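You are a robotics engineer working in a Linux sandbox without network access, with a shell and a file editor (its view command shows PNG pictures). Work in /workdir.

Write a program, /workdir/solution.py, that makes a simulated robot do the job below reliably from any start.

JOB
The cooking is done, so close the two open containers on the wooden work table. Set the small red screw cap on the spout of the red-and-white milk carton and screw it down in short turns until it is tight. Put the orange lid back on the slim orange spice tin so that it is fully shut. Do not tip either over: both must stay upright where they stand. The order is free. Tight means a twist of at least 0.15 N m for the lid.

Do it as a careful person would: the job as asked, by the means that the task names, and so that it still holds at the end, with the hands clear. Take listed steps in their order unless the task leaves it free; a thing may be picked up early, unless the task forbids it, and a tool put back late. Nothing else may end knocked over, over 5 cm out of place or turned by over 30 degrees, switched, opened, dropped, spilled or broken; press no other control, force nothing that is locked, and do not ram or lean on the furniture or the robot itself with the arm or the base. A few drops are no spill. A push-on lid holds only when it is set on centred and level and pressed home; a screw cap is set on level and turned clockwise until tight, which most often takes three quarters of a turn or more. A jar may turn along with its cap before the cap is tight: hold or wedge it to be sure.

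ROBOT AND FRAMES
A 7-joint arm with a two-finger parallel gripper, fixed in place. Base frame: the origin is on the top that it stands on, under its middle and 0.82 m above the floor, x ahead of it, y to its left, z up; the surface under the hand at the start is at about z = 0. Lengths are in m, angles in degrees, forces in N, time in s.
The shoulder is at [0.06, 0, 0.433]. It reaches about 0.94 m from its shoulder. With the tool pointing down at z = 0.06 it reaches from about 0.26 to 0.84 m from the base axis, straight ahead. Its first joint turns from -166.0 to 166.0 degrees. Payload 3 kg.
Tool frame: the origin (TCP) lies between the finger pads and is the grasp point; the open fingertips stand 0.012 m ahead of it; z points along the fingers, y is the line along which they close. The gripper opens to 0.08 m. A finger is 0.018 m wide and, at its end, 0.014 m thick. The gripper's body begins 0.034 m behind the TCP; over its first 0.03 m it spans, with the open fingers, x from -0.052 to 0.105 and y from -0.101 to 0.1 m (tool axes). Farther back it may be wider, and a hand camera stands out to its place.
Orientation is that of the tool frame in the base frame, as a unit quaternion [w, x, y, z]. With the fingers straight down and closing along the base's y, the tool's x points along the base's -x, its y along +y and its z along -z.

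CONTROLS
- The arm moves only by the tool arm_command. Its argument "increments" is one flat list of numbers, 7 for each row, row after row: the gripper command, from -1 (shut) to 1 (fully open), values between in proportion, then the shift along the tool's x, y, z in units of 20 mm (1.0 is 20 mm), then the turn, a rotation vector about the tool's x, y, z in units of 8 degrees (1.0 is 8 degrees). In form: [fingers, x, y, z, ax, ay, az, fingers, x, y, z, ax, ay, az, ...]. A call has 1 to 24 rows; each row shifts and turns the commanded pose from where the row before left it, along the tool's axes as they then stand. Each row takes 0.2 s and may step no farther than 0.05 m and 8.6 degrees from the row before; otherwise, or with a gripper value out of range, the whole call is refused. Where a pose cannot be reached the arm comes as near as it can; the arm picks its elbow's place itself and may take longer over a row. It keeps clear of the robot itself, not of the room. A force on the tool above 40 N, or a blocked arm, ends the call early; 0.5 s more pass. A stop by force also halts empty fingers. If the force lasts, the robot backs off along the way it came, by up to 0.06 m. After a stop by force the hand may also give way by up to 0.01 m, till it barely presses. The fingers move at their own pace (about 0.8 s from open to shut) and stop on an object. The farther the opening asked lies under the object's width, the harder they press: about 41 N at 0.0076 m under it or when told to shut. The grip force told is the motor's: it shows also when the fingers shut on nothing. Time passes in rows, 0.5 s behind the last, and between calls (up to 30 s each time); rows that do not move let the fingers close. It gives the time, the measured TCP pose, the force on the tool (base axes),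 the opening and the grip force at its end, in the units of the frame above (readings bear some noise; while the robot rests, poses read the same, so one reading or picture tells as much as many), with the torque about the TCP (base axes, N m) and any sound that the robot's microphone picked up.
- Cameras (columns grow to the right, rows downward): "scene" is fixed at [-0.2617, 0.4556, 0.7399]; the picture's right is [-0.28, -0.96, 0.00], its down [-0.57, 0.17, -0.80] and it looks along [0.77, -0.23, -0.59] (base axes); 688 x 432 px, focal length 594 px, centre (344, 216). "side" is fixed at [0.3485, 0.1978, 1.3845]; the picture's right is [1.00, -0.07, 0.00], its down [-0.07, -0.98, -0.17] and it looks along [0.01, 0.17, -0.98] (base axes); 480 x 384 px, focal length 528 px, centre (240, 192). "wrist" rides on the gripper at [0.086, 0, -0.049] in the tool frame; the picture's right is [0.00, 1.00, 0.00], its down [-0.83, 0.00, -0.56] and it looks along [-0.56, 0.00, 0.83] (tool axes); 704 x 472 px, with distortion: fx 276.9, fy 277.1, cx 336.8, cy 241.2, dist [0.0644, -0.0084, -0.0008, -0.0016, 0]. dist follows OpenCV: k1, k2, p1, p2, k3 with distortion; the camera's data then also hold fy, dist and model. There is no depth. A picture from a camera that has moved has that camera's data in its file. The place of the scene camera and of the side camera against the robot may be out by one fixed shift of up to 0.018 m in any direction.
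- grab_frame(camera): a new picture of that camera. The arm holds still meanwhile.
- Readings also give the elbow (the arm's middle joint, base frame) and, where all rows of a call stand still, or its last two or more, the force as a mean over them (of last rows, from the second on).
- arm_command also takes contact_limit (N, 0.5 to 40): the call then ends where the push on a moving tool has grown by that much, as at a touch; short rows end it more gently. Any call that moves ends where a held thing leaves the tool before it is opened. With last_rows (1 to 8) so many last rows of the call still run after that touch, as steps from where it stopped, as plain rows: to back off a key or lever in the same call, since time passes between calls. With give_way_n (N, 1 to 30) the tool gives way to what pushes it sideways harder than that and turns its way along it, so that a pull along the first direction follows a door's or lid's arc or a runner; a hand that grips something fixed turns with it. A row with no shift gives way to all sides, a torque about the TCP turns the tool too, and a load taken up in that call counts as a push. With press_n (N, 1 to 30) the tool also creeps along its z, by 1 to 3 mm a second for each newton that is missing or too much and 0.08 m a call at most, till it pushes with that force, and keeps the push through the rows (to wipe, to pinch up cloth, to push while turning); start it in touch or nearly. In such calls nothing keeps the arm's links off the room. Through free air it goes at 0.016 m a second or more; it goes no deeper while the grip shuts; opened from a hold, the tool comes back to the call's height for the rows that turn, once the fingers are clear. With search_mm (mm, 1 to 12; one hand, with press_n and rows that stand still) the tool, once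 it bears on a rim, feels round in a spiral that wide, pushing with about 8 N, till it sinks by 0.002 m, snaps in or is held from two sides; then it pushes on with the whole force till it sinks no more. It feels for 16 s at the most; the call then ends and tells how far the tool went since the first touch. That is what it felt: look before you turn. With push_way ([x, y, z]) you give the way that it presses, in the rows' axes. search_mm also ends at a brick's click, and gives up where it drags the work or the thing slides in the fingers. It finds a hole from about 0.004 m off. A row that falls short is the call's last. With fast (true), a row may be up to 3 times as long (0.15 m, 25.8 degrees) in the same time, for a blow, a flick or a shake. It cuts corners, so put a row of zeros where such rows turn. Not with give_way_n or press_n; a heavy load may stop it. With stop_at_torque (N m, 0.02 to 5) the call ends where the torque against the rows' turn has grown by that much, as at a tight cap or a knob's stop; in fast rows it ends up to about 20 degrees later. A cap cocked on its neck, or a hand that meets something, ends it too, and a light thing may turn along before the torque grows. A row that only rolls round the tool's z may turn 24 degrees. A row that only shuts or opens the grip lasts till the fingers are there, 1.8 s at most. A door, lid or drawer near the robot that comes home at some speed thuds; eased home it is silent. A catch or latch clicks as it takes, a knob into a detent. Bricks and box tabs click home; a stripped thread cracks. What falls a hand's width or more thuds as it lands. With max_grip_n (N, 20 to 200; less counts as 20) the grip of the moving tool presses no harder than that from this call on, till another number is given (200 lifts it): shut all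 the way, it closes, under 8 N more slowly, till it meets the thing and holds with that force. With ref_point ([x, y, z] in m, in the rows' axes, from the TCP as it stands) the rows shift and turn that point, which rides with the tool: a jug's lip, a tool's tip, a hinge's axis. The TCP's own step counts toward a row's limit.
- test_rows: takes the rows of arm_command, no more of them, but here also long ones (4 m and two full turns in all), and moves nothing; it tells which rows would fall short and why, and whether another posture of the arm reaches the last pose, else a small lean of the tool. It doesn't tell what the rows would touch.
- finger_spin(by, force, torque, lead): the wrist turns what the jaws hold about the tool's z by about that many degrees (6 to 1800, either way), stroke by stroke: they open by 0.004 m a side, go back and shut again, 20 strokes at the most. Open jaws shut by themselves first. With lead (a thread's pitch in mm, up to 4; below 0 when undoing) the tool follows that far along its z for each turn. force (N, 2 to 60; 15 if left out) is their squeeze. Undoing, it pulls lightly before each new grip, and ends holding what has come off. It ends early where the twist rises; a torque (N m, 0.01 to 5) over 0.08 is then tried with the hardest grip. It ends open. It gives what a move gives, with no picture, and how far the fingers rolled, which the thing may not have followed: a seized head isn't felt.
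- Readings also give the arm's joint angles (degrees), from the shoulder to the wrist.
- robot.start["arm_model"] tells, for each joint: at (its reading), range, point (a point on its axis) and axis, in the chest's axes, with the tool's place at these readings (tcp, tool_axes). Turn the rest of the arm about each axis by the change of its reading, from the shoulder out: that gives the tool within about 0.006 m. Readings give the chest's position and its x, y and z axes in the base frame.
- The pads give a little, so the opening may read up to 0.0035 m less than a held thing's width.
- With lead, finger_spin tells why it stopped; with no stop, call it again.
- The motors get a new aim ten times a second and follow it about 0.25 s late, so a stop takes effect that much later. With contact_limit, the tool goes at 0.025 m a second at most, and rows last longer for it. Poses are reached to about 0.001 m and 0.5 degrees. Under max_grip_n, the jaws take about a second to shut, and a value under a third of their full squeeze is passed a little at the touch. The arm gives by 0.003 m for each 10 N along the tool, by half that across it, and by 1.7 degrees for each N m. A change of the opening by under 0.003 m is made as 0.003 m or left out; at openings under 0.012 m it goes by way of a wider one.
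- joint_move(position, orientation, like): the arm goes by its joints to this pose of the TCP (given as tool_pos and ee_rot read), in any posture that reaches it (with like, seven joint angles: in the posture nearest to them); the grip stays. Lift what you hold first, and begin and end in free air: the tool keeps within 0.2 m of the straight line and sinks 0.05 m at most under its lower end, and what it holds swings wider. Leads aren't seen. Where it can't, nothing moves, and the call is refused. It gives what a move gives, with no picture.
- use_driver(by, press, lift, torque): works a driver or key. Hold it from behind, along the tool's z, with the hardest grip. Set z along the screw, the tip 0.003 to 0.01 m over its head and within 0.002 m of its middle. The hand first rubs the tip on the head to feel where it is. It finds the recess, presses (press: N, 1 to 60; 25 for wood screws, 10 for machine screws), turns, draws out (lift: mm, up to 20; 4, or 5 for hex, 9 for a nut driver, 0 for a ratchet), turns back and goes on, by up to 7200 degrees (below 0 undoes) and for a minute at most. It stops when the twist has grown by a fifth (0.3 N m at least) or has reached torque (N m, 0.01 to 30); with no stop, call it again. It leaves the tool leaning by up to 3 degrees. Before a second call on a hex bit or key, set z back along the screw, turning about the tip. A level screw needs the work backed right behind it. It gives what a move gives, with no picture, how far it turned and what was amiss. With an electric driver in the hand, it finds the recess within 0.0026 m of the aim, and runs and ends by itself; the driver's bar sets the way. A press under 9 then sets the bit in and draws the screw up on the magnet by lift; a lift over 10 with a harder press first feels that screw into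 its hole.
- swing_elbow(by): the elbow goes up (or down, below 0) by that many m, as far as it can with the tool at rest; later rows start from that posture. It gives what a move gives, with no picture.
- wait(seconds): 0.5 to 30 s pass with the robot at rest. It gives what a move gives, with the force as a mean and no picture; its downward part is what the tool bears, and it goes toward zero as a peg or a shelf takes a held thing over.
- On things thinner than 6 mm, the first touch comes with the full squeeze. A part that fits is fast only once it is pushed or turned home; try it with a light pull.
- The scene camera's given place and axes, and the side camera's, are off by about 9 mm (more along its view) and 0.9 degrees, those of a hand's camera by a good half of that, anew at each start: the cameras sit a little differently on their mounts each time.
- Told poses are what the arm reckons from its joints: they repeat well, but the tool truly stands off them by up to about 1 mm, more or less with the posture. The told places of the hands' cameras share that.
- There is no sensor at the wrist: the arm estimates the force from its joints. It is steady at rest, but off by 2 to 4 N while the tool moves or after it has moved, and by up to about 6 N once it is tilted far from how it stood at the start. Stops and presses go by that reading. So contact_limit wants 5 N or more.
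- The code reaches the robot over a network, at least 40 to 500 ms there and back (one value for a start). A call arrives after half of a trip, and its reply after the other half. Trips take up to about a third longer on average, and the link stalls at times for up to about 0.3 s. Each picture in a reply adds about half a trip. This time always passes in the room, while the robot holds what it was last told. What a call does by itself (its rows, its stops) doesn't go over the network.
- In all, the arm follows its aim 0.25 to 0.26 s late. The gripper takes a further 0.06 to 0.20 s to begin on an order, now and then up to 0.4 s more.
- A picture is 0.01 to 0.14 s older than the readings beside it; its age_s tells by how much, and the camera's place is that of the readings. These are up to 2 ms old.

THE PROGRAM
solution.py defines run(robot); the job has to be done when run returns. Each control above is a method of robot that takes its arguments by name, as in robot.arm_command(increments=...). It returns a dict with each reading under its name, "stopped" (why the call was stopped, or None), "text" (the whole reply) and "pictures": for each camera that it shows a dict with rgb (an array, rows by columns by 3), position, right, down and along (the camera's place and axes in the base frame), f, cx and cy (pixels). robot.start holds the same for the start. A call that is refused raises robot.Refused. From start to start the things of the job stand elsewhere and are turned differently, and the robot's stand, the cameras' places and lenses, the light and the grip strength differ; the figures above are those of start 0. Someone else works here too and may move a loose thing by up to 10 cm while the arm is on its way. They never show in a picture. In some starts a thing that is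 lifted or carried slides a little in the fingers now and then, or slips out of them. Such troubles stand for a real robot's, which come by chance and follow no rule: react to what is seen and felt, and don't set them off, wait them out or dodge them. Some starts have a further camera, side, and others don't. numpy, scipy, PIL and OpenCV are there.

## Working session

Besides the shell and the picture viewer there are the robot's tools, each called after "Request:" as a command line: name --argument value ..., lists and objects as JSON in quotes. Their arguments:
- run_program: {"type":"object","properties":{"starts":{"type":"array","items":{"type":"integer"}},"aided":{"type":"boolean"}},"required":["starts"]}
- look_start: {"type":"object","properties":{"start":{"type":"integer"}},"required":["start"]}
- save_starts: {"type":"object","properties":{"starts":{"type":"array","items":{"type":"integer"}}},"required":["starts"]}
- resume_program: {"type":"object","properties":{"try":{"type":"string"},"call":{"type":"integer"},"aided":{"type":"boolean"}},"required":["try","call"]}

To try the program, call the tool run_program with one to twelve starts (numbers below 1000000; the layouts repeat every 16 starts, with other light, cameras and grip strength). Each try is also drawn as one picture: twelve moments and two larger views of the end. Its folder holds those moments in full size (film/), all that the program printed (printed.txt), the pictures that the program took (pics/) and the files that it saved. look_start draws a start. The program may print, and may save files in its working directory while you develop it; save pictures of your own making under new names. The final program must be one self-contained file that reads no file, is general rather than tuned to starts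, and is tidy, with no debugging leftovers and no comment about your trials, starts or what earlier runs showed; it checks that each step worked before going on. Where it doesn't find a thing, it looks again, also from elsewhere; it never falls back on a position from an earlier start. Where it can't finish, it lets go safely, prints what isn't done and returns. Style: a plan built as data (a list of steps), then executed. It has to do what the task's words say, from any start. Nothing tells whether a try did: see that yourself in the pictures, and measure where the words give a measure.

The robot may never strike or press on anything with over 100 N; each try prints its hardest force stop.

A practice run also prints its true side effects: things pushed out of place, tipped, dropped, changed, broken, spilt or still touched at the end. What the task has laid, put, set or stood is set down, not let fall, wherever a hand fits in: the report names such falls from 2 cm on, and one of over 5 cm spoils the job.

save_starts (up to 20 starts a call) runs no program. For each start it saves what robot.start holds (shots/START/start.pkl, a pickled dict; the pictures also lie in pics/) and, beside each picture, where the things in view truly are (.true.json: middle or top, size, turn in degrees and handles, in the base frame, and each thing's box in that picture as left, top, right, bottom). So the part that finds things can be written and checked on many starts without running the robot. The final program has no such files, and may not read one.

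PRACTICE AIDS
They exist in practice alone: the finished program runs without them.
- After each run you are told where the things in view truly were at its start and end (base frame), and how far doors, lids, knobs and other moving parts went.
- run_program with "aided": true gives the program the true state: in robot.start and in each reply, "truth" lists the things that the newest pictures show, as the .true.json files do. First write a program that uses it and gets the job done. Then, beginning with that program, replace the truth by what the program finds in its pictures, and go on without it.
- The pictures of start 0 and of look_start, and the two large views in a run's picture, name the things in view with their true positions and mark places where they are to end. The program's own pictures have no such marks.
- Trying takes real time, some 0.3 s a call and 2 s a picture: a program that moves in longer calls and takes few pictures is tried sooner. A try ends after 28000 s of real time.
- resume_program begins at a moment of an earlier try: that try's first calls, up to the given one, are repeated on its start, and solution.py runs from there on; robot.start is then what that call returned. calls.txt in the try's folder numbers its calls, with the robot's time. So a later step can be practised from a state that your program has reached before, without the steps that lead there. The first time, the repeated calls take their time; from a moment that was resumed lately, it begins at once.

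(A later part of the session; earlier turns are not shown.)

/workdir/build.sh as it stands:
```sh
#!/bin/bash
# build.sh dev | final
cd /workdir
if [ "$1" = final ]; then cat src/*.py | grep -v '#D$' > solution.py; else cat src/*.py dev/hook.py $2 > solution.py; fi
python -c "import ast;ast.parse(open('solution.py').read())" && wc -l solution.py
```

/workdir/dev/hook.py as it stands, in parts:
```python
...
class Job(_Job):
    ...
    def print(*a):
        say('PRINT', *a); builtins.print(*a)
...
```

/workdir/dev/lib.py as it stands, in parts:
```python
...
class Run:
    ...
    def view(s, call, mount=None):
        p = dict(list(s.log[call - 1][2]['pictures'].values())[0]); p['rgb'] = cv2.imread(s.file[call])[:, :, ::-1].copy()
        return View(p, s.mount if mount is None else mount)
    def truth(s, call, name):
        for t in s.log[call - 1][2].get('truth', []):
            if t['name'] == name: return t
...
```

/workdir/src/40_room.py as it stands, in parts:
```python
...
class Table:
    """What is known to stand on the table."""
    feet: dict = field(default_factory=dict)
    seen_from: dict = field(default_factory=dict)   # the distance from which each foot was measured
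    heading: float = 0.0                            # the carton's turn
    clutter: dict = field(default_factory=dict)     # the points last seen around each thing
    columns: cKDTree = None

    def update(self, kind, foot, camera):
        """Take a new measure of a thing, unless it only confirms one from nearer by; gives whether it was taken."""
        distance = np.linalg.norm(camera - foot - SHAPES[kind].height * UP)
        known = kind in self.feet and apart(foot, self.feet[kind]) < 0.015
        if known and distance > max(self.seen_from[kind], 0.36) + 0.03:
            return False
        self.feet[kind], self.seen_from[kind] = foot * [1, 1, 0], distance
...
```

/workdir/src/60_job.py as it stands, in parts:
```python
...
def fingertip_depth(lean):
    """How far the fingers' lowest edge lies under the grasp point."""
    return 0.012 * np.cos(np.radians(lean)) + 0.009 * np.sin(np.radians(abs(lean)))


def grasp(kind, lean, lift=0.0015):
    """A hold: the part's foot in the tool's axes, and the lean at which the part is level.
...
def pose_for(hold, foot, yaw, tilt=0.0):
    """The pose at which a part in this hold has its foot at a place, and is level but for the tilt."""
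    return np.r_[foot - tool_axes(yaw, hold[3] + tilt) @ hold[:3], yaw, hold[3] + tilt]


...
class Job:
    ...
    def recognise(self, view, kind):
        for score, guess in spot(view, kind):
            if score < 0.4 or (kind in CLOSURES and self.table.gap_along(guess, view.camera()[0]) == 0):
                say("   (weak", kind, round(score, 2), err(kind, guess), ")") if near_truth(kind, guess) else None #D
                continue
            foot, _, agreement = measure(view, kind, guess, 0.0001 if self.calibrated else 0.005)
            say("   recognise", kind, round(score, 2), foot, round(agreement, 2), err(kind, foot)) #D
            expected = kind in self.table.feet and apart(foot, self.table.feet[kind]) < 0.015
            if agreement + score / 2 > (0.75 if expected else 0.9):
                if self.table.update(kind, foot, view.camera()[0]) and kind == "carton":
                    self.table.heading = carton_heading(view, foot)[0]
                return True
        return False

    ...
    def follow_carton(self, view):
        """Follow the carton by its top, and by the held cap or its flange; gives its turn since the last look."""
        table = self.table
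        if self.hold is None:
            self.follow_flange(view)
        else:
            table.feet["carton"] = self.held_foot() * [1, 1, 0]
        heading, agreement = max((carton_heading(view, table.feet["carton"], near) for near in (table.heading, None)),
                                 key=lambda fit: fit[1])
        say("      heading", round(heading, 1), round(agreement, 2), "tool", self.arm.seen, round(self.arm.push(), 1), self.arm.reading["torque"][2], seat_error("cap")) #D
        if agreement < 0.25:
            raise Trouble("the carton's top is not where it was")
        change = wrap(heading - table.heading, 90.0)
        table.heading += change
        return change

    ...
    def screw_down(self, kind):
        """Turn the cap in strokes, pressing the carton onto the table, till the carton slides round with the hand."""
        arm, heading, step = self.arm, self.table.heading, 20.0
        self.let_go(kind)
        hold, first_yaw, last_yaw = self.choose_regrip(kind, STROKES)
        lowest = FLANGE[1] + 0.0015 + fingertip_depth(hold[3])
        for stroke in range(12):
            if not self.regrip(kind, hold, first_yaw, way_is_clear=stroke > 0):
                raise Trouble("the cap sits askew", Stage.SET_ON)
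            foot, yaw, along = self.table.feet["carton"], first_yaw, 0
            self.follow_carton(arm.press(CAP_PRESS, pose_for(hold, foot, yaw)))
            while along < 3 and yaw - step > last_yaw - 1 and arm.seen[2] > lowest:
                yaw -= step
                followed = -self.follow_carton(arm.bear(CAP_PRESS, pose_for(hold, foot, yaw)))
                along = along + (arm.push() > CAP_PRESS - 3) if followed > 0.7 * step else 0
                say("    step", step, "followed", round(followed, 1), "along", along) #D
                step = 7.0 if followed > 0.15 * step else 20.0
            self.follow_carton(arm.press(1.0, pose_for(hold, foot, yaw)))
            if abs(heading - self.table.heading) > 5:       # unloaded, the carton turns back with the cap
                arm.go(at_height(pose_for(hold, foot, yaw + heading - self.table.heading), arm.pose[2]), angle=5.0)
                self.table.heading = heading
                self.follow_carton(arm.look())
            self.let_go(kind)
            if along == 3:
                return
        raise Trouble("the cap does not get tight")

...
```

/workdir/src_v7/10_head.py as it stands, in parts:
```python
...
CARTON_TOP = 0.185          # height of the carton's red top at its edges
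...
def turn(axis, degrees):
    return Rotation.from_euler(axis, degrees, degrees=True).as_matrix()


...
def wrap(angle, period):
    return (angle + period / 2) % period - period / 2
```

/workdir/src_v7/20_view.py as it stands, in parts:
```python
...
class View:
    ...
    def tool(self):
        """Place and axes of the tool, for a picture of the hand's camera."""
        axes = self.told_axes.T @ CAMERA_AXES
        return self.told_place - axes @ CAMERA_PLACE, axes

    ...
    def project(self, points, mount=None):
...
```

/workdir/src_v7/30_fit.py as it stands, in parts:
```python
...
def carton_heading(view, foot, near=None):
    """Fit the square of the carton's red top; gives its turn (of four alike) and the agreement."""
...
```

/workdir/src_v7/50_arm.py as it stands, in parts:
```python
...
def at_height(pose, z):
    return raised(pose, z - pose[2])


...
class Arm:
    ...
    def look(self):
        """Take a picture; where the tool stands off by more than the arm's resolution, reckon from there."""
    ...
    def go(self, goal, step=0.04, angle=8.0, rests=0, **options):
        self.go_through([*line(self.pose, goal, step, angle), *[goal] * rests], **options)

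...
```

Request:
run_program --starts '[80,81,86,87,89,94,95,83]'

```text
start 80: the program ran to its end; ended at 351 s after 306 calls; force stops 0; side effects: none; picture: runs/037_start80/film.png
truly, at the start (base frame, m): milk carton middle [0.311, 0.219, 0.099], turned -156.0 degrees; cinnamon tin middle [0.445, 0.582, 0.054], turned -165.0 degrees; lid middle [0.375, 0.262, 0.006], turned 135.0 degrees
truly, at the end (base frame, m): milk carton middle [0.309, 0.219, 0.099], turned -156.0 degrees; cinnamon tin middle [0.445, 0.582, 0.054], turned -165.0 degrees; cinnamon tin lid middle [0.445, 0.582, 0.103], turned 141.0 degrees; lid middle [0.309, 0.219, 0.196], turned -139.0 degrees; chocolate box middle [0.689, 0.385, 0.05], turned -127.0 degrees; noodle box middle [0.781, 0.463, 0.06], turned -141.0 degrees
truly, parts that move: left table drawer slides from 0 (shut) to 328 (open) mm: 0 at the start, 0 to 0 on the way, 0 at the end
Both containers are closed.

start 81: the program ran to its end; ended at 364 s after 334 calls; force stops 0; side effects: none; picture: runs/037_start81/film.png
truly, at the start (base frame, m): milk carton middle [0.229, 0.286, 0.099], turned 59.0 degrees; cinnamon tin middle [0.535, 0.547, 0.054], turned -53.0 degrees; green-banded coffee cup middle [0.574, 0.239, 0.029], turned 165.0 degrees; glazed bowl middle [0.47, 0.166, 0.025], turned -42.0 degrees; lid middle [0.375, 0.262, 0.006], turned 135.0 degrees; cinnamon tin lid middle [0.453, 0.481, 0.007], turned 135.0 degrees; chocolate box middle [0.689, 0.385, 0.05], turned -127.0 degrees; unshelled almond middle [0.366, 0.082, 0.015], turned -131.0 degrees; unshelled almond middle [0.389, 0.06, 0.015], turned -137.0 degrees; unshelled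 almond middle [0.418, 0.034, 0.015], turned -135.0 degrees
truly, at the end (base frame, m): milk carton middle [0.227, 0.28, 0.099], turned 59.0 degrees; cinnamon tin middle [0.533, 0.547, 0.054], turned -54.0 degrees; cinnamon tin lid middle [0.533, 0.547, 0.103], turned 122.0 degrees; chocolate box middle [0.689, 0.385, 0.05], turned -127.0 degrees; noodle box middle [0.781, 0.463, 0.06], turned -141.0 degrees; green-banded coffee cup middle [0.574, 0.239, 0.029], turned 165.0 degrees; lid middle [0.227, 0.28, 0.196], turned -20.0 degrees
truly, parts that move: left table drawer slides from 0 (shut) to 328 (open) mm: 0 at the start, 0 to 0 on the way, 0 at the end
Could not bring the cap into the open: the arm did not get there: stopped in row 10: the held thing left the tool; the commanded pose is now the measured one
Could not set the cap on the spout: the arm did not get there: stopped in row 6: the held thing left the tool; the commanded pose is now the measured one
Both containers are closed.

start 86: the program ran to its end; ended at 530 s after 382 calls; force stops 0; side effects: none; picture: runs/037_start86/film.png
truly, at the start (base frame, m): milk carton middle [0.316, -0.052, 0.099], turned -6.0 degrees; cinnamon tin middle [0.787, 0.086, 0.054], turned 102.0 degrees; glazed bowl middle [0.4, -0.215, 0.025], turned -87.0 degrees; lid middle [0.4, -0.08, 0.006], turned 90.0 degrees; green-banded coffee cup middle [0.525, -0.236, 0.029], turned 120.0 degrees; unshelled almond middle [0.267, -0.201, 0.015], turned -176.0 degrees; unshelled almond middle [0.268, -0.233, 0.015], turned 178.0 degrees
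truly, at the end (base frame, m): milk carton middle [0.312, -0.053, 0.099], turned -43.0 degrees; cinnamon tin middle [0.788, 0.087, 0.054], turned 102.0 degrees; cinnamon tin lid middle [0.788, 0.087, 0.103], turned 87.0 degrees; noodle box middle [0.83, -0.225, 0.06], turned 174.0 degrees; chocolate box middle [0.71, -0.215, 0.05], turned -172.0 degrees
truly, parts that move: left table drawer slides from 0 (shut) to 328 (open) mm: 0 at the start, 0 to 0 on the way, 0 at the end
Could not screw the cap tight: the carton's top is not where it was
Could not screw the cap tight: the arm did not get there: out of reach
Both containers are closed.

start 87: the program ran to its end; ended at 418 s after 320 calls; force stops 0; side effects: none; picture: runs/037_start87/film.png
truly, at the start (base frame, m): milk carton middle [0.311, 0.223, 0.099], turned 122.0 degrees; cinnamon tin middle [0.635, 0.47, 0.054], turned -17.0 degrees; glazed bowl middle [0.506, 0.202, 0.025], turned -42.0 degrees; lid middle [0.41, 0.297, 0.006], turned 135.0 degrees; green-banded coffee cup middle [0.609, 0.275, 0.029], turned 165.0 degrees; unshelled almond middle [0.401, 0.117, 0.015], turned -131.0 degrees; unshelled almond middle [0.425, 0.095, 0.015], turned -137.0 degrees; unshelled almond middle [0.453, 0.069, 0.015], turned -135.0 degrees; unshelled almond middle [0.367, 0.083, 0.015], turned -131.0 degrees; cinnamon tin lid middle [0.488, 0.516, 0.007], turned 135.0 degrees; unshelled almond middle [0.393, 0.059, 0.015], turned -145.0 degrees; almond basket middle [0.392, 0.06, 0.015], turned -135.0 degrees; chocolate box middle [0.725, 0.421, 0.05], turned -127.0 degrees; unshelled almond middle [0.416, 0.034, 0.015], turned -131.0 degrees; coffee mill wheel middle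 [0.669, -0.047, 0.183], turned to 0.0 degrees (shut 0.0, open 360.0); unshelled almond middle [0.335, 0.052, 0.015], turned -126.0 degrees
truly, at the end (base frame, m): milk carton middle [0.307, 0.22, 0.099], turned 123.0 degrees; cinnamon tin middle [0.635, 0.469, 0.054], turned -17.0 degrees; cinnamon tin lid middle [0.635, 0.469, 0.103], turned 125.0 degrees; chocolate box middle [0.725, 0.421, 0.05], turned -127.0 degrees; noodle box middle [0.817, 0.499, 0.06], turned -141.0 degrees; green-banded coffee cup middle [0.609, 0.275, 0.029], turned 165.0 degrees; brass weight middle [0.849, 0.304, 0.018], turned -135.0 degrees; brass weight middle [0.824, 0.279, 0.014], turned -135.0 degrees; brass weight middle [0.88, 0.336, 0.022], turned -135.0 degrees; glazed bowl middle [0.506, 0.202, 0.025], turned -42.0 degrees; brass weight middle [0.919, 0.375, 0.03], turned -135.0 degrees; lid middle [0.307, 0.22, 0.196], turned -28.0 degrees; brass weight middle [0.965, 0.421, 0.038], turned -135.0 degrees
truly, parts that move: coffee mill wheel turns from 0 (shut) to 360 (open) degrees: 0 at the start, 0 to 0 on the way, 0 at the end; left table drawer slides from 0 (shut) to 328 (open) mm: 0 at the start, 0 to 0 on the way, 0 at the end
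Both containers are closed.

start 89: the program ran to its end; ended at 373 s after 316 calls; force stops 0; side effects: none; picture: runs/037_start89/film.png
truly, at the start (base frame, m): milk carton middle [0.421, 0.284, 0.099], turned 86.0 degrees; cinnamon tin middle [0.53, 0.348, 0.054], turned 157.0 degrees
truly, at the end (base frame, m): milk carton middle [0.42, 0.28, 0.099], turned 86.0 degrees; cinnamon tin middle [0.528, 0.346, 0.054], turned 155.0 degrees; lid middle [0.42, 0.28, 0.196], turned -87.0 degrees; cinnamon tin lid middle [0.528, 0.346, 0.103], turned 94.0 degrees; chocolate box middle [0.654, 0.35, 0.05], turned -127.0 degrees; green-banded coffee cup middle [0.538, 0.204, 0.029], turned 165.0 degrees; noodle box middle [0.746, 0.428, 0.06], turned -141.0 degrees; glazed bowl middle [0.435, 0.131, 0.025], turned -42.0 degrees; brass weight middle [0.753, 0.209, 0.014], turned -135.0 degrees; brass weight middle [0.778, 0.233, 0.018], turned -135.0 degrees; brass weight middle [0.81, 0.265, 0.022], turned -135.0 degrees; brass weight middle [0.849, 0.304, 0.03], turned -135.0 degrees
Both containers are closed.

start 94: the program ran to its end; ended at 303 s after 324 calls; force stops 0; side effects: none; picture: runs/037_start94/film.png
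truly, at the start (base frame, m): milk carton middle [0.561, 0.489, 0.099], turned 49.0 degrees; cinnamon tin middle [0.531, 0.595, 0.054], turned 88.0 degrees; lid middle [0.375, 0.262, 0.006], turned 135.0 degrees; cinnamon tin lid middle [0.453, 0.481, 0.007], turned 135.0 degrees
truly, at the end (base frame, m): milk carton middle [0.562, 0.488, 0.099], turned 48.0 degrees; cinnamon tin middle [0.531, 0.593, 0.054], turned 87.0 degrees; lid middle [0.562, 0.488, 0.196], turned -153.0 degrees; cinnamon tin lid middle [0.531, 0.593, 0.103], turned 45.0 degrees; chocolate box middle [0.689, 0.385, 0.05], turned -127.0 degrees; noodle box middle [0.781, 0.463, 0.06], turned -141.0 degrees
Both containers are closed.

start 95: the program ran to its end; ended at 313 s after 301 calls; force stops 0; side effects: none; picture: runs/037_start95/film.png
truly, at the start (base frame, m): milk carton middle [0.317, 0.233, 0.099], turned -46.0 degrees; cinnamon tin middle [0.587, 0.511, 0.054], turned -31.0 degrees; coffee mill wheel middle [0.633, -0.082, 0.183], turned to 0.0 degrees (shut 0.0, open 360.0); almond cracker lever middle [0.528, -0.344, 0.231], turned to -0.0 degrees (shut 0.0, open 80.0); right balance pan middle [0.845, 0.031, 0.112], slid to -0.0 (shut -0.012, open 0.012); unshelled almond middle [0.418, 0.034, 0.015], turned -135.0 degrees
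truly, at the end (base frame, m): milk carton middle [0.315, 0.233, 0.099], turned -46.0 degrees; cinnamon tin middle [0.586, 0.509, 0.054], turned -27.0 degrees; cinnamon tin lid middle [0.586, 0.509, 0.103], turned 145.0 degrees; chocolate box middle [0.689, 0.385, 0.05], turned -127.0 degrees; noodle box middle [0.781, 0.463, 0.06], turned -141.0 degrees; green-banded coffee cup middle [0.574, 0.239, 0.029], turned 165.0 degrees; lid middle [0.315, 0.233, 0.196], turned -127.0 degrees; brass weight middle [0.845, 0.301, 0.022], turned -135.0 degrees; brass weight middle [0.813, 0.269, 0.018], turned -135.0 degrees; brass weight middle [0.884, 0.339, 0.03], turned -135.0 degrees; brass weight middle [0.788, 0.244, 0.014], turned -135.0 degrees
truly, parts that move: coffee mill wheel turns from 0 (shut) to 360 (open) degrees: 0 at the start, 0 to 0 on the way, 0 at the end; almond cracker lever turns from 0 (shut) to 80 (open) degrees: -0 at the start, -0 to -0 on the way, -0 at the end; right balance pan slides from -12 (shut) to 12 (open) mm: -0 at the start, -0 to -0 on the way, -0 at the end; left table drawer slides from 0 (shut) to 328 (open) mm: 0 at the start, 0 to 0 on the way, 0 at the end
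Both containers are closed.

start 83: the program ran to its end; ended at 336 s after 280 calls; force stops 0; side effects: none; picture: runs/037_start83/film.png
truly, at the start (base frame, m): milk carton middle [0.583, 0.389, 0.099], turned 117.0 degrees; cinnamon tin middle [0.498, 0.348, 0.054], turned -32.0 degrees
truly, at the end (base frame, m): milk carton middle [0.583, 0.389, 0.099], turned 117.0 degrees; cinnamon tin middle [0.498, 0.348, 0.054], turned -32.0 degrees; lid middle [0.583, 0.389, 0.196], turned -157.0 degrees; cinnamon tin lid middle [0.498, 0.348, 0.103], turned 178.0 degrees; chocolate box middle [0.654, 0.35, 0.05], turned -127.0 degrees; green-banded coffee cup middle [0.538, 0.204, 0.029], turned 165.0 degrees; glazed bowl middle [0.435, 0.131, 0.025], turned -42.0 degrees; noodle box middle [0.746, 0.428, 0.06], turned -141.0 degrees; brass weight middle [0.753, 0.209, 0.014], turned -135.0 degrees; brass weight middle [0.778, 0.233, 0.018], turned -135.0 degrees; brass weight middle [0.81, 0.265, 0.022], turned -135.0 degrees; left table drawer middle [0.429, 0.327, -0.13], slid to 0.0 (shut 0.0, open 0.328); unshelled almond middle [0.33, 0.047, 0.015], turned -131.0 degrees
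truly, parts that move: left table drawer slides from 0 (shut) to 328 (open) mm: 0 at the start, 0 to 0 on the way, 0 at the end
Both containers are closed.
```

```bash
cd /workdir && sed -n '/STEP set the cap on/,/STEP find the tin/p' runs/037_start86/dbg.txt | cut -c1-230
```

```text
[66] STEP set the cap on the spout 114.0
[66]   set on: room 0.02 yaw 140.8367760944221
[67]    posture from [  -3.8  -27.   -12.5  170.7    0.    48.6 -155.1] to [ -14.5  -26.8    0.   170.6    7.7   49.2 -160.9] [  0.3194  -0.0529   0.27   140.8368  14.0152] 117.0
[69]    posture now [-12.8, -26.8, -1.8, 170.6, 6.4, 49.1, -159.9] [  0.3195  -0.053    0.2701 140.8093  13.9398] 118.5 None
[70]    recognise carton 0.84 [ 0.3157 -0.0513  0.    ] 0.93 
[70]    recognise tin 0.47 [ 0.3254 -0.1008  0.    ] 0.0 
[70]    recognise tin 0.41 [0.2977 0.8353 0.    ] 0.0 
[70]    recognise lid 0.67 [ 0.3105 -0.1045  0.    ] 0.0 
[70]    recognise lid 0.55 [ 0.0617 -0.2151  0.    ] 0.28 
[70]    recognise lid 0.47 [ 0.0442 -0.2673 -0.    ] 0.15 
[72]    in hand 1.74 1.0 
[72]    SLID to [ 1.173   0.     16.0862 14.0152]
[72]    close carton [ 0.3157 -0.0514  0.    ] 0.95  tool [  0.3197  -0.0531   0.2558 140.8431  13.9239]
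[79]    stopped: stopped in row 5: the force on the tool changed by as much as was asked; the commanded pose now lies on the row's line, as far along as the tool got [0.318, -0.0535, 0.2086] [  0.3181  -0.0533   0.2087 140.8368  1
[81]    lowered [ 0.0002 -0.0003  0.1928] [-1.9, 1.2, -0.5]  [-77.8, -35.3, 77.5, 167.6, 56.2, 53.1, -195.3]
[81]       flange [ 0.3157 -0.0517 -0.    ] 0.4 
[81]       underside 0.1929 0.98 0.86 
[81] STEP see that the cap sits squarely 133.9
[81] STEP screw the cap tight 133.9
[82]    regrip 20.0 60.0 175.70079108122948 0.02
[85]    posture from [ -59.8  -34.4   56.   164.3   28.2   61.9 -209. ] to [ -10.3  -21.6    0.   165.7   -2.5   55.9 -184.2] [  0.3195  -0.052    0.27   175.7008  20.    ] 144.6
[87]    posture now [-8.9, -21.9, -1.5, 165.9, -3.0, 55.6, -183.6] [  0.3192  -0.0518   0.2704 175.5776  19.6482] 147.3 None
[89]       flange [ 0.3149 -0.0517 -0.    ] 0.58 
[89]       underside 0.1931 0.95 0.92 
[92]    grip 0.0261 39.2
[100]       heading 83.6 0.55 tool [  0.3195  -0.0521   0.2074 175.6259  20.1073] 22.7 0.2 
[102]       heading 83.6 0.58 tool [  0.3185  -0.0533   0.2069 155.584   19.9638] 18.3 0.08 
[102]     step 20.0 followed 0.1 along 0
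[104]       heading 83.4 0.44 tool [  0.3182  -0.0542   0.2066 136.0074  19.9916] 22.4 -0.01 
[104]     step 20.0 followed 0.1 along 0
[106]       heading 83.0 0.6 tool [  0.317   -0.0549   0.2065 115.9185  20.0221] 23.9 0.03 
[106]     step 20.0 followed 0.5 along 0
[110]       heading 83.2 0.6 tool [  0.3164  -0.0547   0.2066 115.7856  19.8871] 2.4 -0.06 
[114]       flange [ 0.3147 -0.0515 -0.    ] 0.51 
[114]       underside 0.1924 0.98 0.94 
[117]    grip 0.0261 38.6
[125]       heading 83.4 0.53 tool [  0.3187  -0.052    0.2071 175.7098  19.8869] 22.0 0.15 
[127]       heading 83.5 0.61 tool [  0.3184  -0.0531   0.2067 155.8889  19.7731] 19.0 0.02 
[127]     step 20.0 followed -0.1 along 0
[129]       heading 83.1 0.47 tool [  0.3178  -0.0538   0.2065 135.6534  19.9061] 22.2 0.04 
[129]     step 20.0 followed 0.4 along 0
[131]       heading 82.9 0.61 tool [  0.3172  -0.0551   0.2064 116.0272  19.6979] 21.2 0.06 
[131]     step 20.0 followed 0.2 along 0
[135]       heading 84.4 0.61 tool [  0.3151  -0.0548   0.2062 115.4793  20.051 ] 1.0 0.02 
[139]       flange [ 0.3129 -0.0524 -0.    ] 0.46 
[139]       underside 0.1919 1.0 0.97 
[142]    grip 0.0261 39.5
[150]       heading 85.2 0.53 tool [  0.3171  -0.0526   0.2075 175.5144  19.8367] 22.2 0.05 
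[152]       heading 84.3 0.57 tool [  0.3169  -0.0534   0.207  155.7734  19.7958] 21.2 0.07 
[152]     step 20.0 followed 0.9 along 0
[154]       heading 87.2 0.45 tool [  0.3164  -0.0546   0.2067 135.5999  19.9816] 22.6 0.09 
[154]     step 20.0 followed -3.0 along 0
[156]       heading 84.2 0.59 tool [  0.3155  -0.0553   0.2065 115.6839  20.0915] 22.4 -0.09 
[156]     step 20.0 followed 3.0 along 0
[160]       heading 84.3 0.61 tool [  0.3129  -0.056    0.2067 115.6512  19.9312] 2.4 -0.24 
[164]       flange [ 0.3138 -0.0527 -0.    ] 0.48 
[164]       underside 0.1911 1.0 0.95 
[167]    grip 0.0261 38.6
[177]       heading 84.6 0.46 tool [  0.3185  -0.0531   0.2072 175.5901  20.1209] 23.3 0.1 
[179]       heading 84.5 0.59 tool [  0.3179  -0.0532   0.2069 168.8768  19.926 ] 22.4 0.1 
[179]     step 7.0 followed 0.1 along 0
[181]       heading 85.8 0.53 tool [  0.3171  -0.0546   0.2066 148.6753  19.8259] 21.9 0.06 
[181]     step 20.0 followed -1.3 along 0
[183]       heading 84.5 0.55 tool [  0.3165  -0.0553   0.2064 128.7916  19.7637] 18.8 0.03 
[183]     step 20.0 followed 1.3 along 0
[189]       heading 82.2 0.54 tool [  0.315   -0.0552   0.2065 128.5793  20.1929] 1.9 0.08 
[193]       flange [ 0.3121 -0.0536 -0.    ] 0.47 
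[193]       underside 0.1907 1.0 0.96 
[198]    grip 0.0261 38.8
[206]       heading 81.8 0.51 tool [  0.3166  -0.0543   0.2069 175.7387  20.0747] 23.3 0.04 
[208]       heading 81.2 0.59 tool [  0.3162  -0.0553   0.2068 155.906   19.9808] 21.0 0.06 
[208]     step 20.0 followed 0.5 along 0
[210]       heading 73.6 0.52 tool [  0.3169  -0.0575   0.2068 135.9473  19.4792] 19.3 0.12 
[210]     step 20.0 followed 7.6 along 0
[212]       heading 67.6 0.45 tool [  0.3153  -0.0581   0.2066 128.7115  19.6596] 24.3 0.09 
[212]     step 7.0 followed 6.0 along 1
[214]       heading 61.5 0.51 tool [  0.313   -0.0567   0.2066 121.9789  19.5022] 25.2 0.05 
[214]     step 7.0 followed 6.1 along 2
[220]       heading 62.5 0.52 tool [  0.3129  -0.0559   0.2067 121.5694  20.3432] 1.0 -0.02 
[222]       heading 85.2 0.47 tool [  0.315   -0.0564   0.2065 143.2464  20.16  ] 1.2 -0.01 
[226]       flange [ 0.3121 -0.0532 -0.    ] 0.46 
[226]       underside 0.1904 1.0 0.95 
[231]    grip 0.0261 39.1
[241]       heading 82.6 0.47 tool [  0.3164  -0.0535   0.2064 175.8298  20.0652] 22.4 0.03 
[243]       heading 79.6 0.51 tool [  0.3171  -0.0533   0.2066 169.3293  20.0007] 23.6 0.15 
[243]     step 7.0 followed 3.0 along 0
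[245]       heading 73.4 0.5 tool [  0.3169  -0.0561   0.2064 162.0556  19.6126] 20.0 0.14 
[245]     step 7.0 followed 6.1 along 0
[247]       heading 67.3 0.57 tool [  0.315   -0.0549   0.2066 155.1159  19.6472] 24.2 0.25 
[247]     step 7.0 followed 6.2 along 1
[249]       heading 63.7 0.6 tool [  0.3139  -0.0549   0.2063 148.4321  19.8106] 25.4 0.22 
[249]     step 7.0 followed 3.6 along 0
[251]       heading 59.5 0.59 tool [  0.3151  -0.055    0.2064 140.3736  19.9778] 22.2 0.09 
[251]     step 7.0 followed 4.2 along 0
[253]       heading 53.0 0.51 tool [  0.3153  -0.0563   0.2065 133.4797  19.8083] 21.3 0.15 
[253]     step 7.0 followed 6.5 along 1
[255]       heading 47.5 0.44 tool [  0.3148  -0.0568   0.2065 126.708   19.8749] 26.5 0.15 
[255]     step 7.0 followed 5.5 along 2
[257]       heading 43.2 0.23 tool [  0.3145  -0.0565   0.2062 119.7385  19.8028] 23.3 0.24 
[257] PRINT Could not screw the cap tight: the carton's top is not where it was
[260] STEP screw the cap tight 367.4
[261]    regrip 20.0 60.0 175.32749300453662 0.02
[263]    stopped: : [0.0221, -0.008, 0.757]
joints allow a turn about the tool's z of: [350.0, -30.0]
chest position: [-0.0001, 0.0001, 0.4328]
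chest axes: [[1.0, 0.0,  [0.3139, -0.0523, 0.262] [  0.3165  -0.0536   0.27   175.3275  20.    ] [0.0, 0.6, -0.1]
[264] PRINT Could not screw the cap tight: the arm did not get there: out of reach
[266] STEP screw the cap tight 378.0
[267]    regrip 20.0 60.0 175.32749300453662 0.02
[269]    posture from [  -3.4  -21.8   -8.2  165.8   -6.1   56.4 -180.9] to [ -10.7  -22.2    0.   166.1   -2.5   56.  -184.3] [  0.3165  -0.0536   0.27   175.3275  20.    ] 384.7
[271]    posture now [-8.8, -22.3, -2.1, 166.4, -3.4, 55.7, -183.4] [  0.3162  -0.0536   0.2699 175.2695  19.8788] 385.9 None
[273]       flange [ 0.3121 -0.053  -0.    ] 0.41 
[273]       underside 0.1902 1.0 0.94 
[276]    grip 0.0257 39.1
[284]       heading 38.5 0.56 tool [  0.3169  -0.0534   0.2075 175.2852  20.131 ] 22.9 0.16 
[286]       heading 19.6 0.55 tool [  0.3177  -0.0551   0.2071 155.7503  19.5428] 19.5 0.35 
[286]     step 20.0 followed 18.9 along 0
[288]       heading 12.5 0.54 tool [  0.3153  -0.0564   0.2073 148.6772  19.6436] 21.8 0.27 
[288]     step 7.0 followed 7.1 along 1
[290]       heading 5.6 0.57 tool [  0.3136  -0.054    0.2072 141.7038  19.8724] 23.1 0.24 
[290]     step 7.0 followed 6.9 along 2
[292]       heading 89.1 0.53 tool [  0.3156  -0.055    0.2071 134.6934  19.8794] 20.9 0.1 
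[292]     step 7.0 followed 6.5 along 3
[298]       heading -1.5 0.62 tool [  0.3146  -0.0557   0.2073 134.3467  19.7972] 0.8 -0.04 
[300]       heading 46.5 0.57 tool [  0.3151  -0.0529   0.2072 183.1599  20.0456] 3.7 -0.09 
[301] STEP check the cap 424.6
[303]       flange [ 0.312  -0.0532 -0.    ] 0.37 
[303]       underside 0.1904 1.0 0.76 
[305] STEP calibrate the hand's camera 429.7
[305] STEP find the tin 429.7
```

View /workdir/runs/037_start86/film.png

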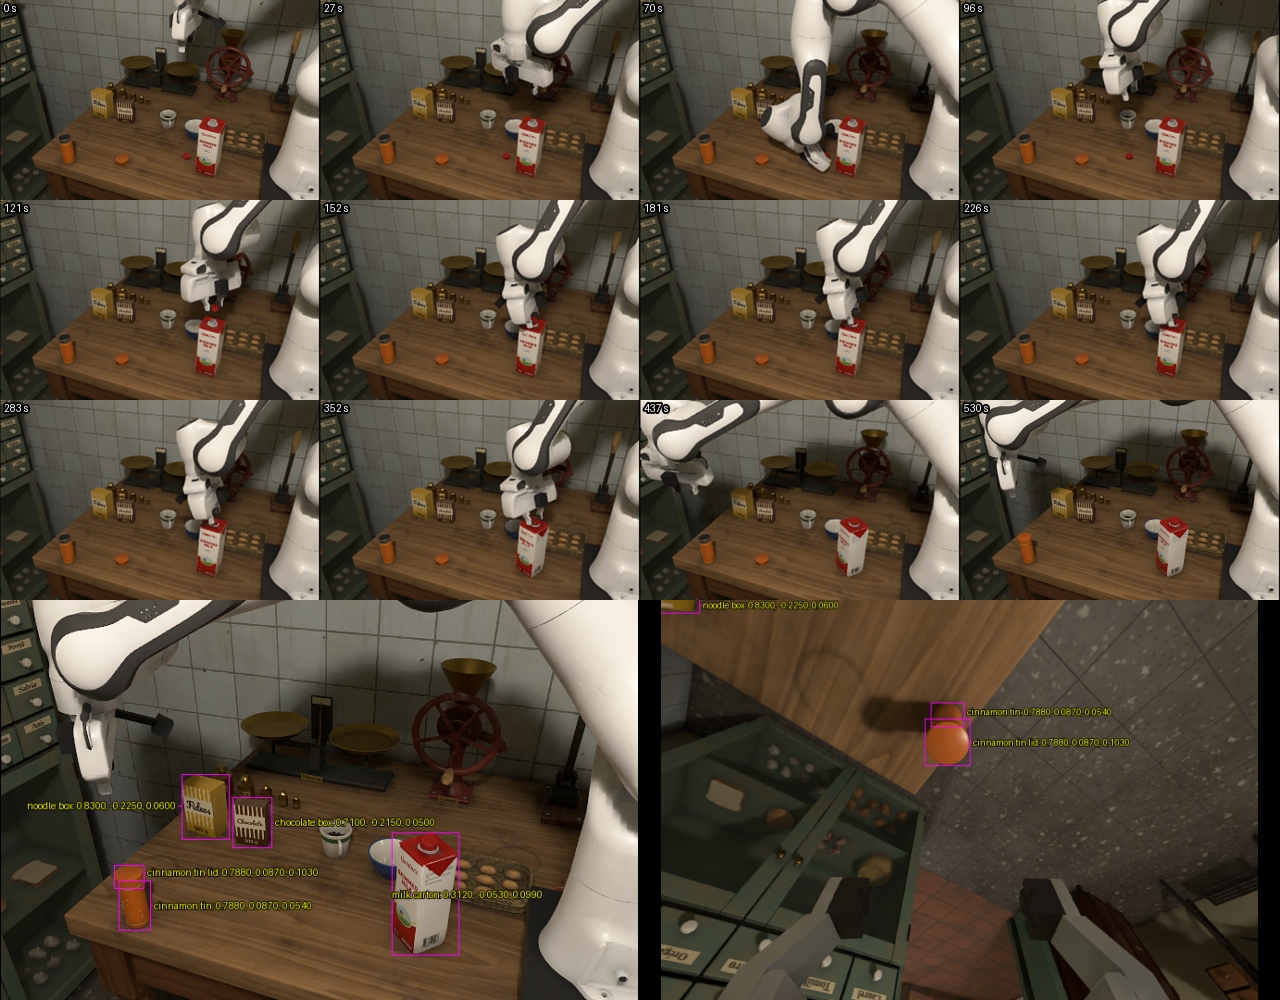

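```bash
cd /workdir && python - <<'E'
import sys; sys.path.insert(0,'dev')
from lib import *
r=Run('037_start86')
ims=[]
for c,f,h in ((249,[0.3105,-0.053,0],63.7),(255,[0.3115,-0.054,0],47.5),(257,[0.3115,-0.054,0],43.2),(154,[0.313,-0.052,0],84.2)):
    v=r.view(c); place,axes=v.tool()
    hold=grasp('cap',20.0,max(0.0015,0.016-fingertip_depth(20.0)))
    foot=(place+axes@hold[:3])*[1,1,0]
    for near in (h,None):
        print(c,foot,near,carton_heading(v,foot,near))
    hd,_=carton_heading(v,foot,h)
    im=v.rgb[:,:,::-1].copy()
    pts=np.vstack([np.array([(0.0345,y,CARTON_TOP) for y in np.linspace(-0.031,0.031,24)])@turn('z',90*i+hd).T for i in range(4)])+foot
    for p in v.project(pts): cv2.circle(im,tuple(np.round(p).astype(int).tolist()),1,(0,255,0),-1)
    ims.append(cv2.resize(im[150:420,170:520],None,fx=1.8,fy=1.8))
cv2.imwrite('v/a.png',np.vstack([np.hstack(ims[:2]),np.hstack(ims[2:])]))
E
grep -h " heading " runs/03[0-7]*/dbg.txt | awk '{print int($4*20)/20}' | sort | uniq -c
```

```text
249 [ 0.3107 -0.0529  0.    ] 63.7 (np.float64(63.66308556543396), np.float64(0.6041666666666666))
249 [ 0.3107 -0.0529  0.    ] None (np.float64(73.32981535663413), np.float64(0.16666666666666666))
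255 [ 0.3126 -0.0538  0.    ] 47.5 (np.float64(46.47197586213156), np.float64(0.46875))
255 [ 0.3126 -0.0538  0.    ] None (np.float64(57.90580158665582), np.float64(0.22916666666666666))
257 [ 0.3127 -0.0533  0.    ] 43.2 (np.float64(39.624757029551354), np.float64(0.53125))
257 [ 0.3127 -0.0533  0.    ] None (np.float64(56.42400854330854), np.float64(0.21875))
154 [ 0.3136 -0.052   0.    ] 84.2 (np.float64(87.38814310663703), np.float64(0.4479166666666667))
154 [ 0.3136 -0.052   0.    ] None (np.float64(87.29010006670352), np.float64(0.4270833333333333))
      6 0.2
      4 0.25
      9 0.3
     26 0.35
     43 0.4
     49 0.45
    124 0.5
    289 0.55
    350 0.6
    291 0.65
     98 0.7
     14 0.75
```

View /workdir/v/a.png

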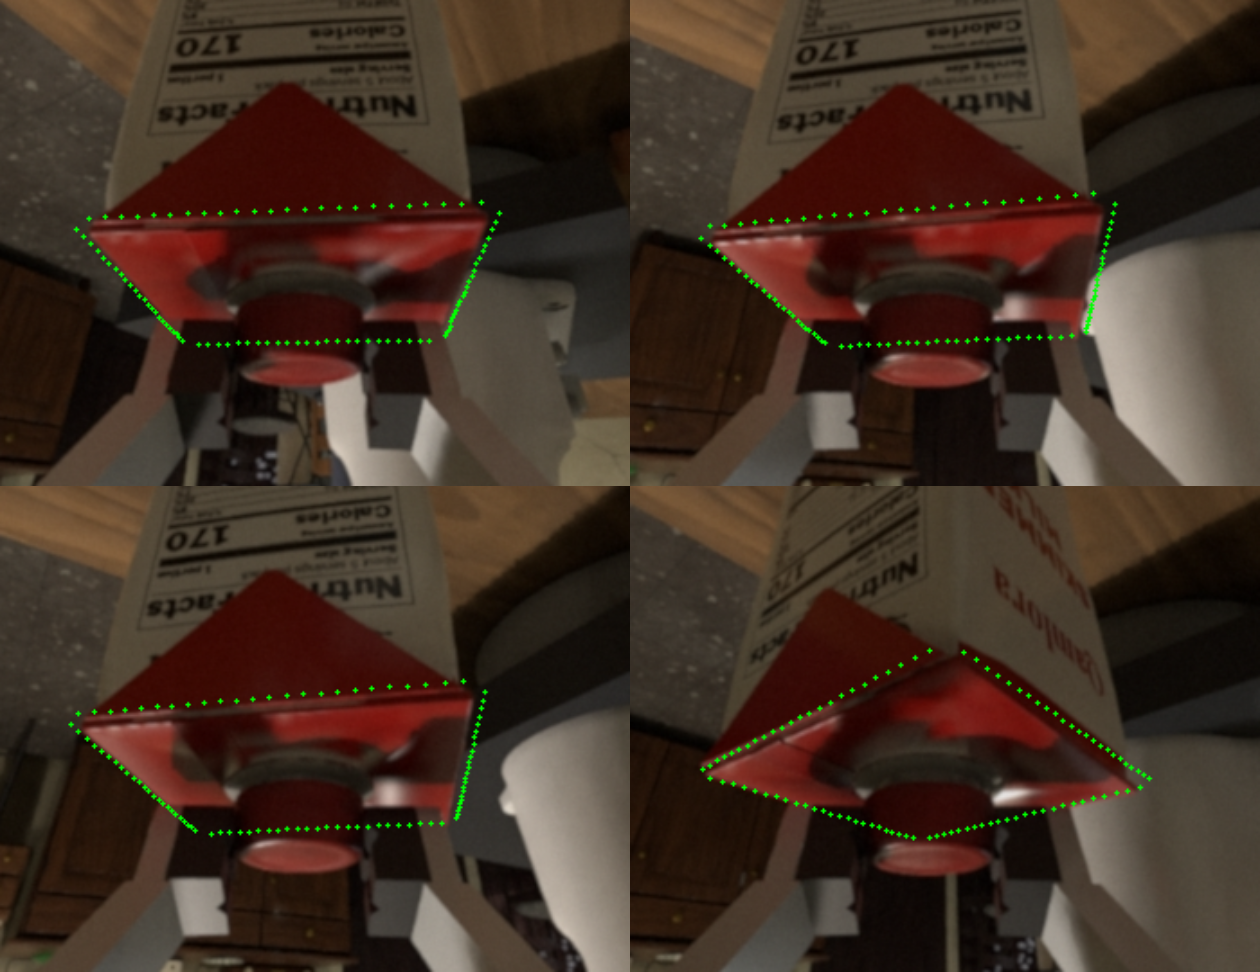

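```bash
cd /workdir && python - <<'E'
def sub(p, old, new):
    s=open(p).read(); assert s.count(old)==1,(p,old); open(p,'w').write(s.replace(old,new))
R='src/40_room.py'; J='src/60_job.py'
sub(R,'''    heading: float = 0.0                            # the carton's turn
''','''    heading: float = 0.0                            # the carton's turn
    first_heading: float = 0.0                      # and that before the cap went on
''')
sub(J,'''                    self.table.heading = carton_heading(view, foot)[0]
''','''                    self.table.heading = self.table.first_heading = carton_heading(view, foot)[0]
''')
sub(J,'''        heading, agreement = max((carton_heading(view, table.feet["carton"], near) for near in (table.heading, None)),
                                 key=lambda fit: fit[1])
''','''        guesses = [table.heading + by for by in (0, -4, -8, -14, -20, 5)] + [None]
        heading, agreement = max((carton_heading(view, table.feet["carton"], near) for near in guesses),
                                 key=lambda fit: fit[1])
''')
sub(J,'''        arm, heading, step = self.arm, self.table.heading, 20.0
''','''        arm, table, step = self.arm, self.table, 20.0
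''')
sub(J,'''            foot, yaw, along = self.table.feet["carton"], first_yaw, 0
''','''            foot, yaw, along = table.feet["carton"], first_yaw, 0
''')
sub(J,'''            if abs(heading - self.table.heading) > 5:       # unloaded, the carton turns back with the cap
                arm.go(at_height(pose_for(hold, foot, yaw + heading - self.table.heading), arm.pose[2]), angle=5.0)
                self.table.heading = heading
                self.follow_carton(arm.look())
''','''            back = min(table.first_heading - table.heading, first_yaw + 10 - yaw)
            if back > 5:        # unloaded, the carton turns back with the cap
                arm.go(at_height(pose_for(hold, foot, yaw + back), arm.pose[2]), angle=5.0)
                table.heading += back
                self.follow_carton(arm.look())
''')
E
python - <<'E'
import sys,glob,re,time; sys.path.insert(0,'/workdir/dev')
from lib import *
# replay the heading fits of earlier aided tries against the truth, old guesses against new
errs={'old':[],'new':[]}; ag={'old':[],'new':[]}
for d in sorted(glob.glob('/workdir/runs/03[013]_*')):
    try: r=Run(d)
    except Exception as e: continue
    L=open(d+'/dbg.txt').read().split('\n'); lean=None; prev=None
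    for l in L:
        m=re.search(r'regrip (\S+) ',l)
        if m: lean=float(m.group(1)); prev=None
        m=re.match(r'\[(\d+)\] +heading (\S+) ',l)
        if m:
            c=int(m.group(1)); h=float(m.group(2)); t=r.truth(c,'milk carton')
            if prev is not None and t and c in r.file:
                v=r.view(c); place,axes=v.tool()
                hold=grasp('cap',lean,max(0.0015,0.016-fingertip_depth(lean))); foot=(place+axes@hold[:3])*[1,1,0]
                if abs(wrap(h-prev,90))<25:
                    fits=[carton_heading(v,foot,g) for g in [prev,None]+[prev+b for b in (-4,-8,-14,-20,5)]]
                    for k,f in (('old',fits[:2]),('new',fits)):
                        b=max(f,key=lambda x:x[1]); errs[k].append(wrap(b[0]-t['yaw'],90)); ag[k].append(b[1])
            prev=h
for k in errs:
    e=np.abs(errs[k]); print(k,len(e),'err q50/90/99/max',np.quantile(e,[.5,.9,.99,1]),'agree min/1%/10%',np.quantile(ag[k],[0,.01,.1]))
E
```

```text
old 403 err q50/90/99/max [ 0.3591  0.9854  2.8293 40.2223] agree min/1%/10% [0.1562 0.3858 0.5208]
new 403 err q50/90/99/max [ 0.3567  0.9552  2.5217 40.2223] agree min/1%/10% [0.2188 0.4271 0.5417]
```

```bash
cd /workdir && grep -H " heading " runs/03[013]_*/dbg.txt | awk '$4<0.33' | cut -c1-210; ./build.sh dev
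```

```text
1548 solution.py
```

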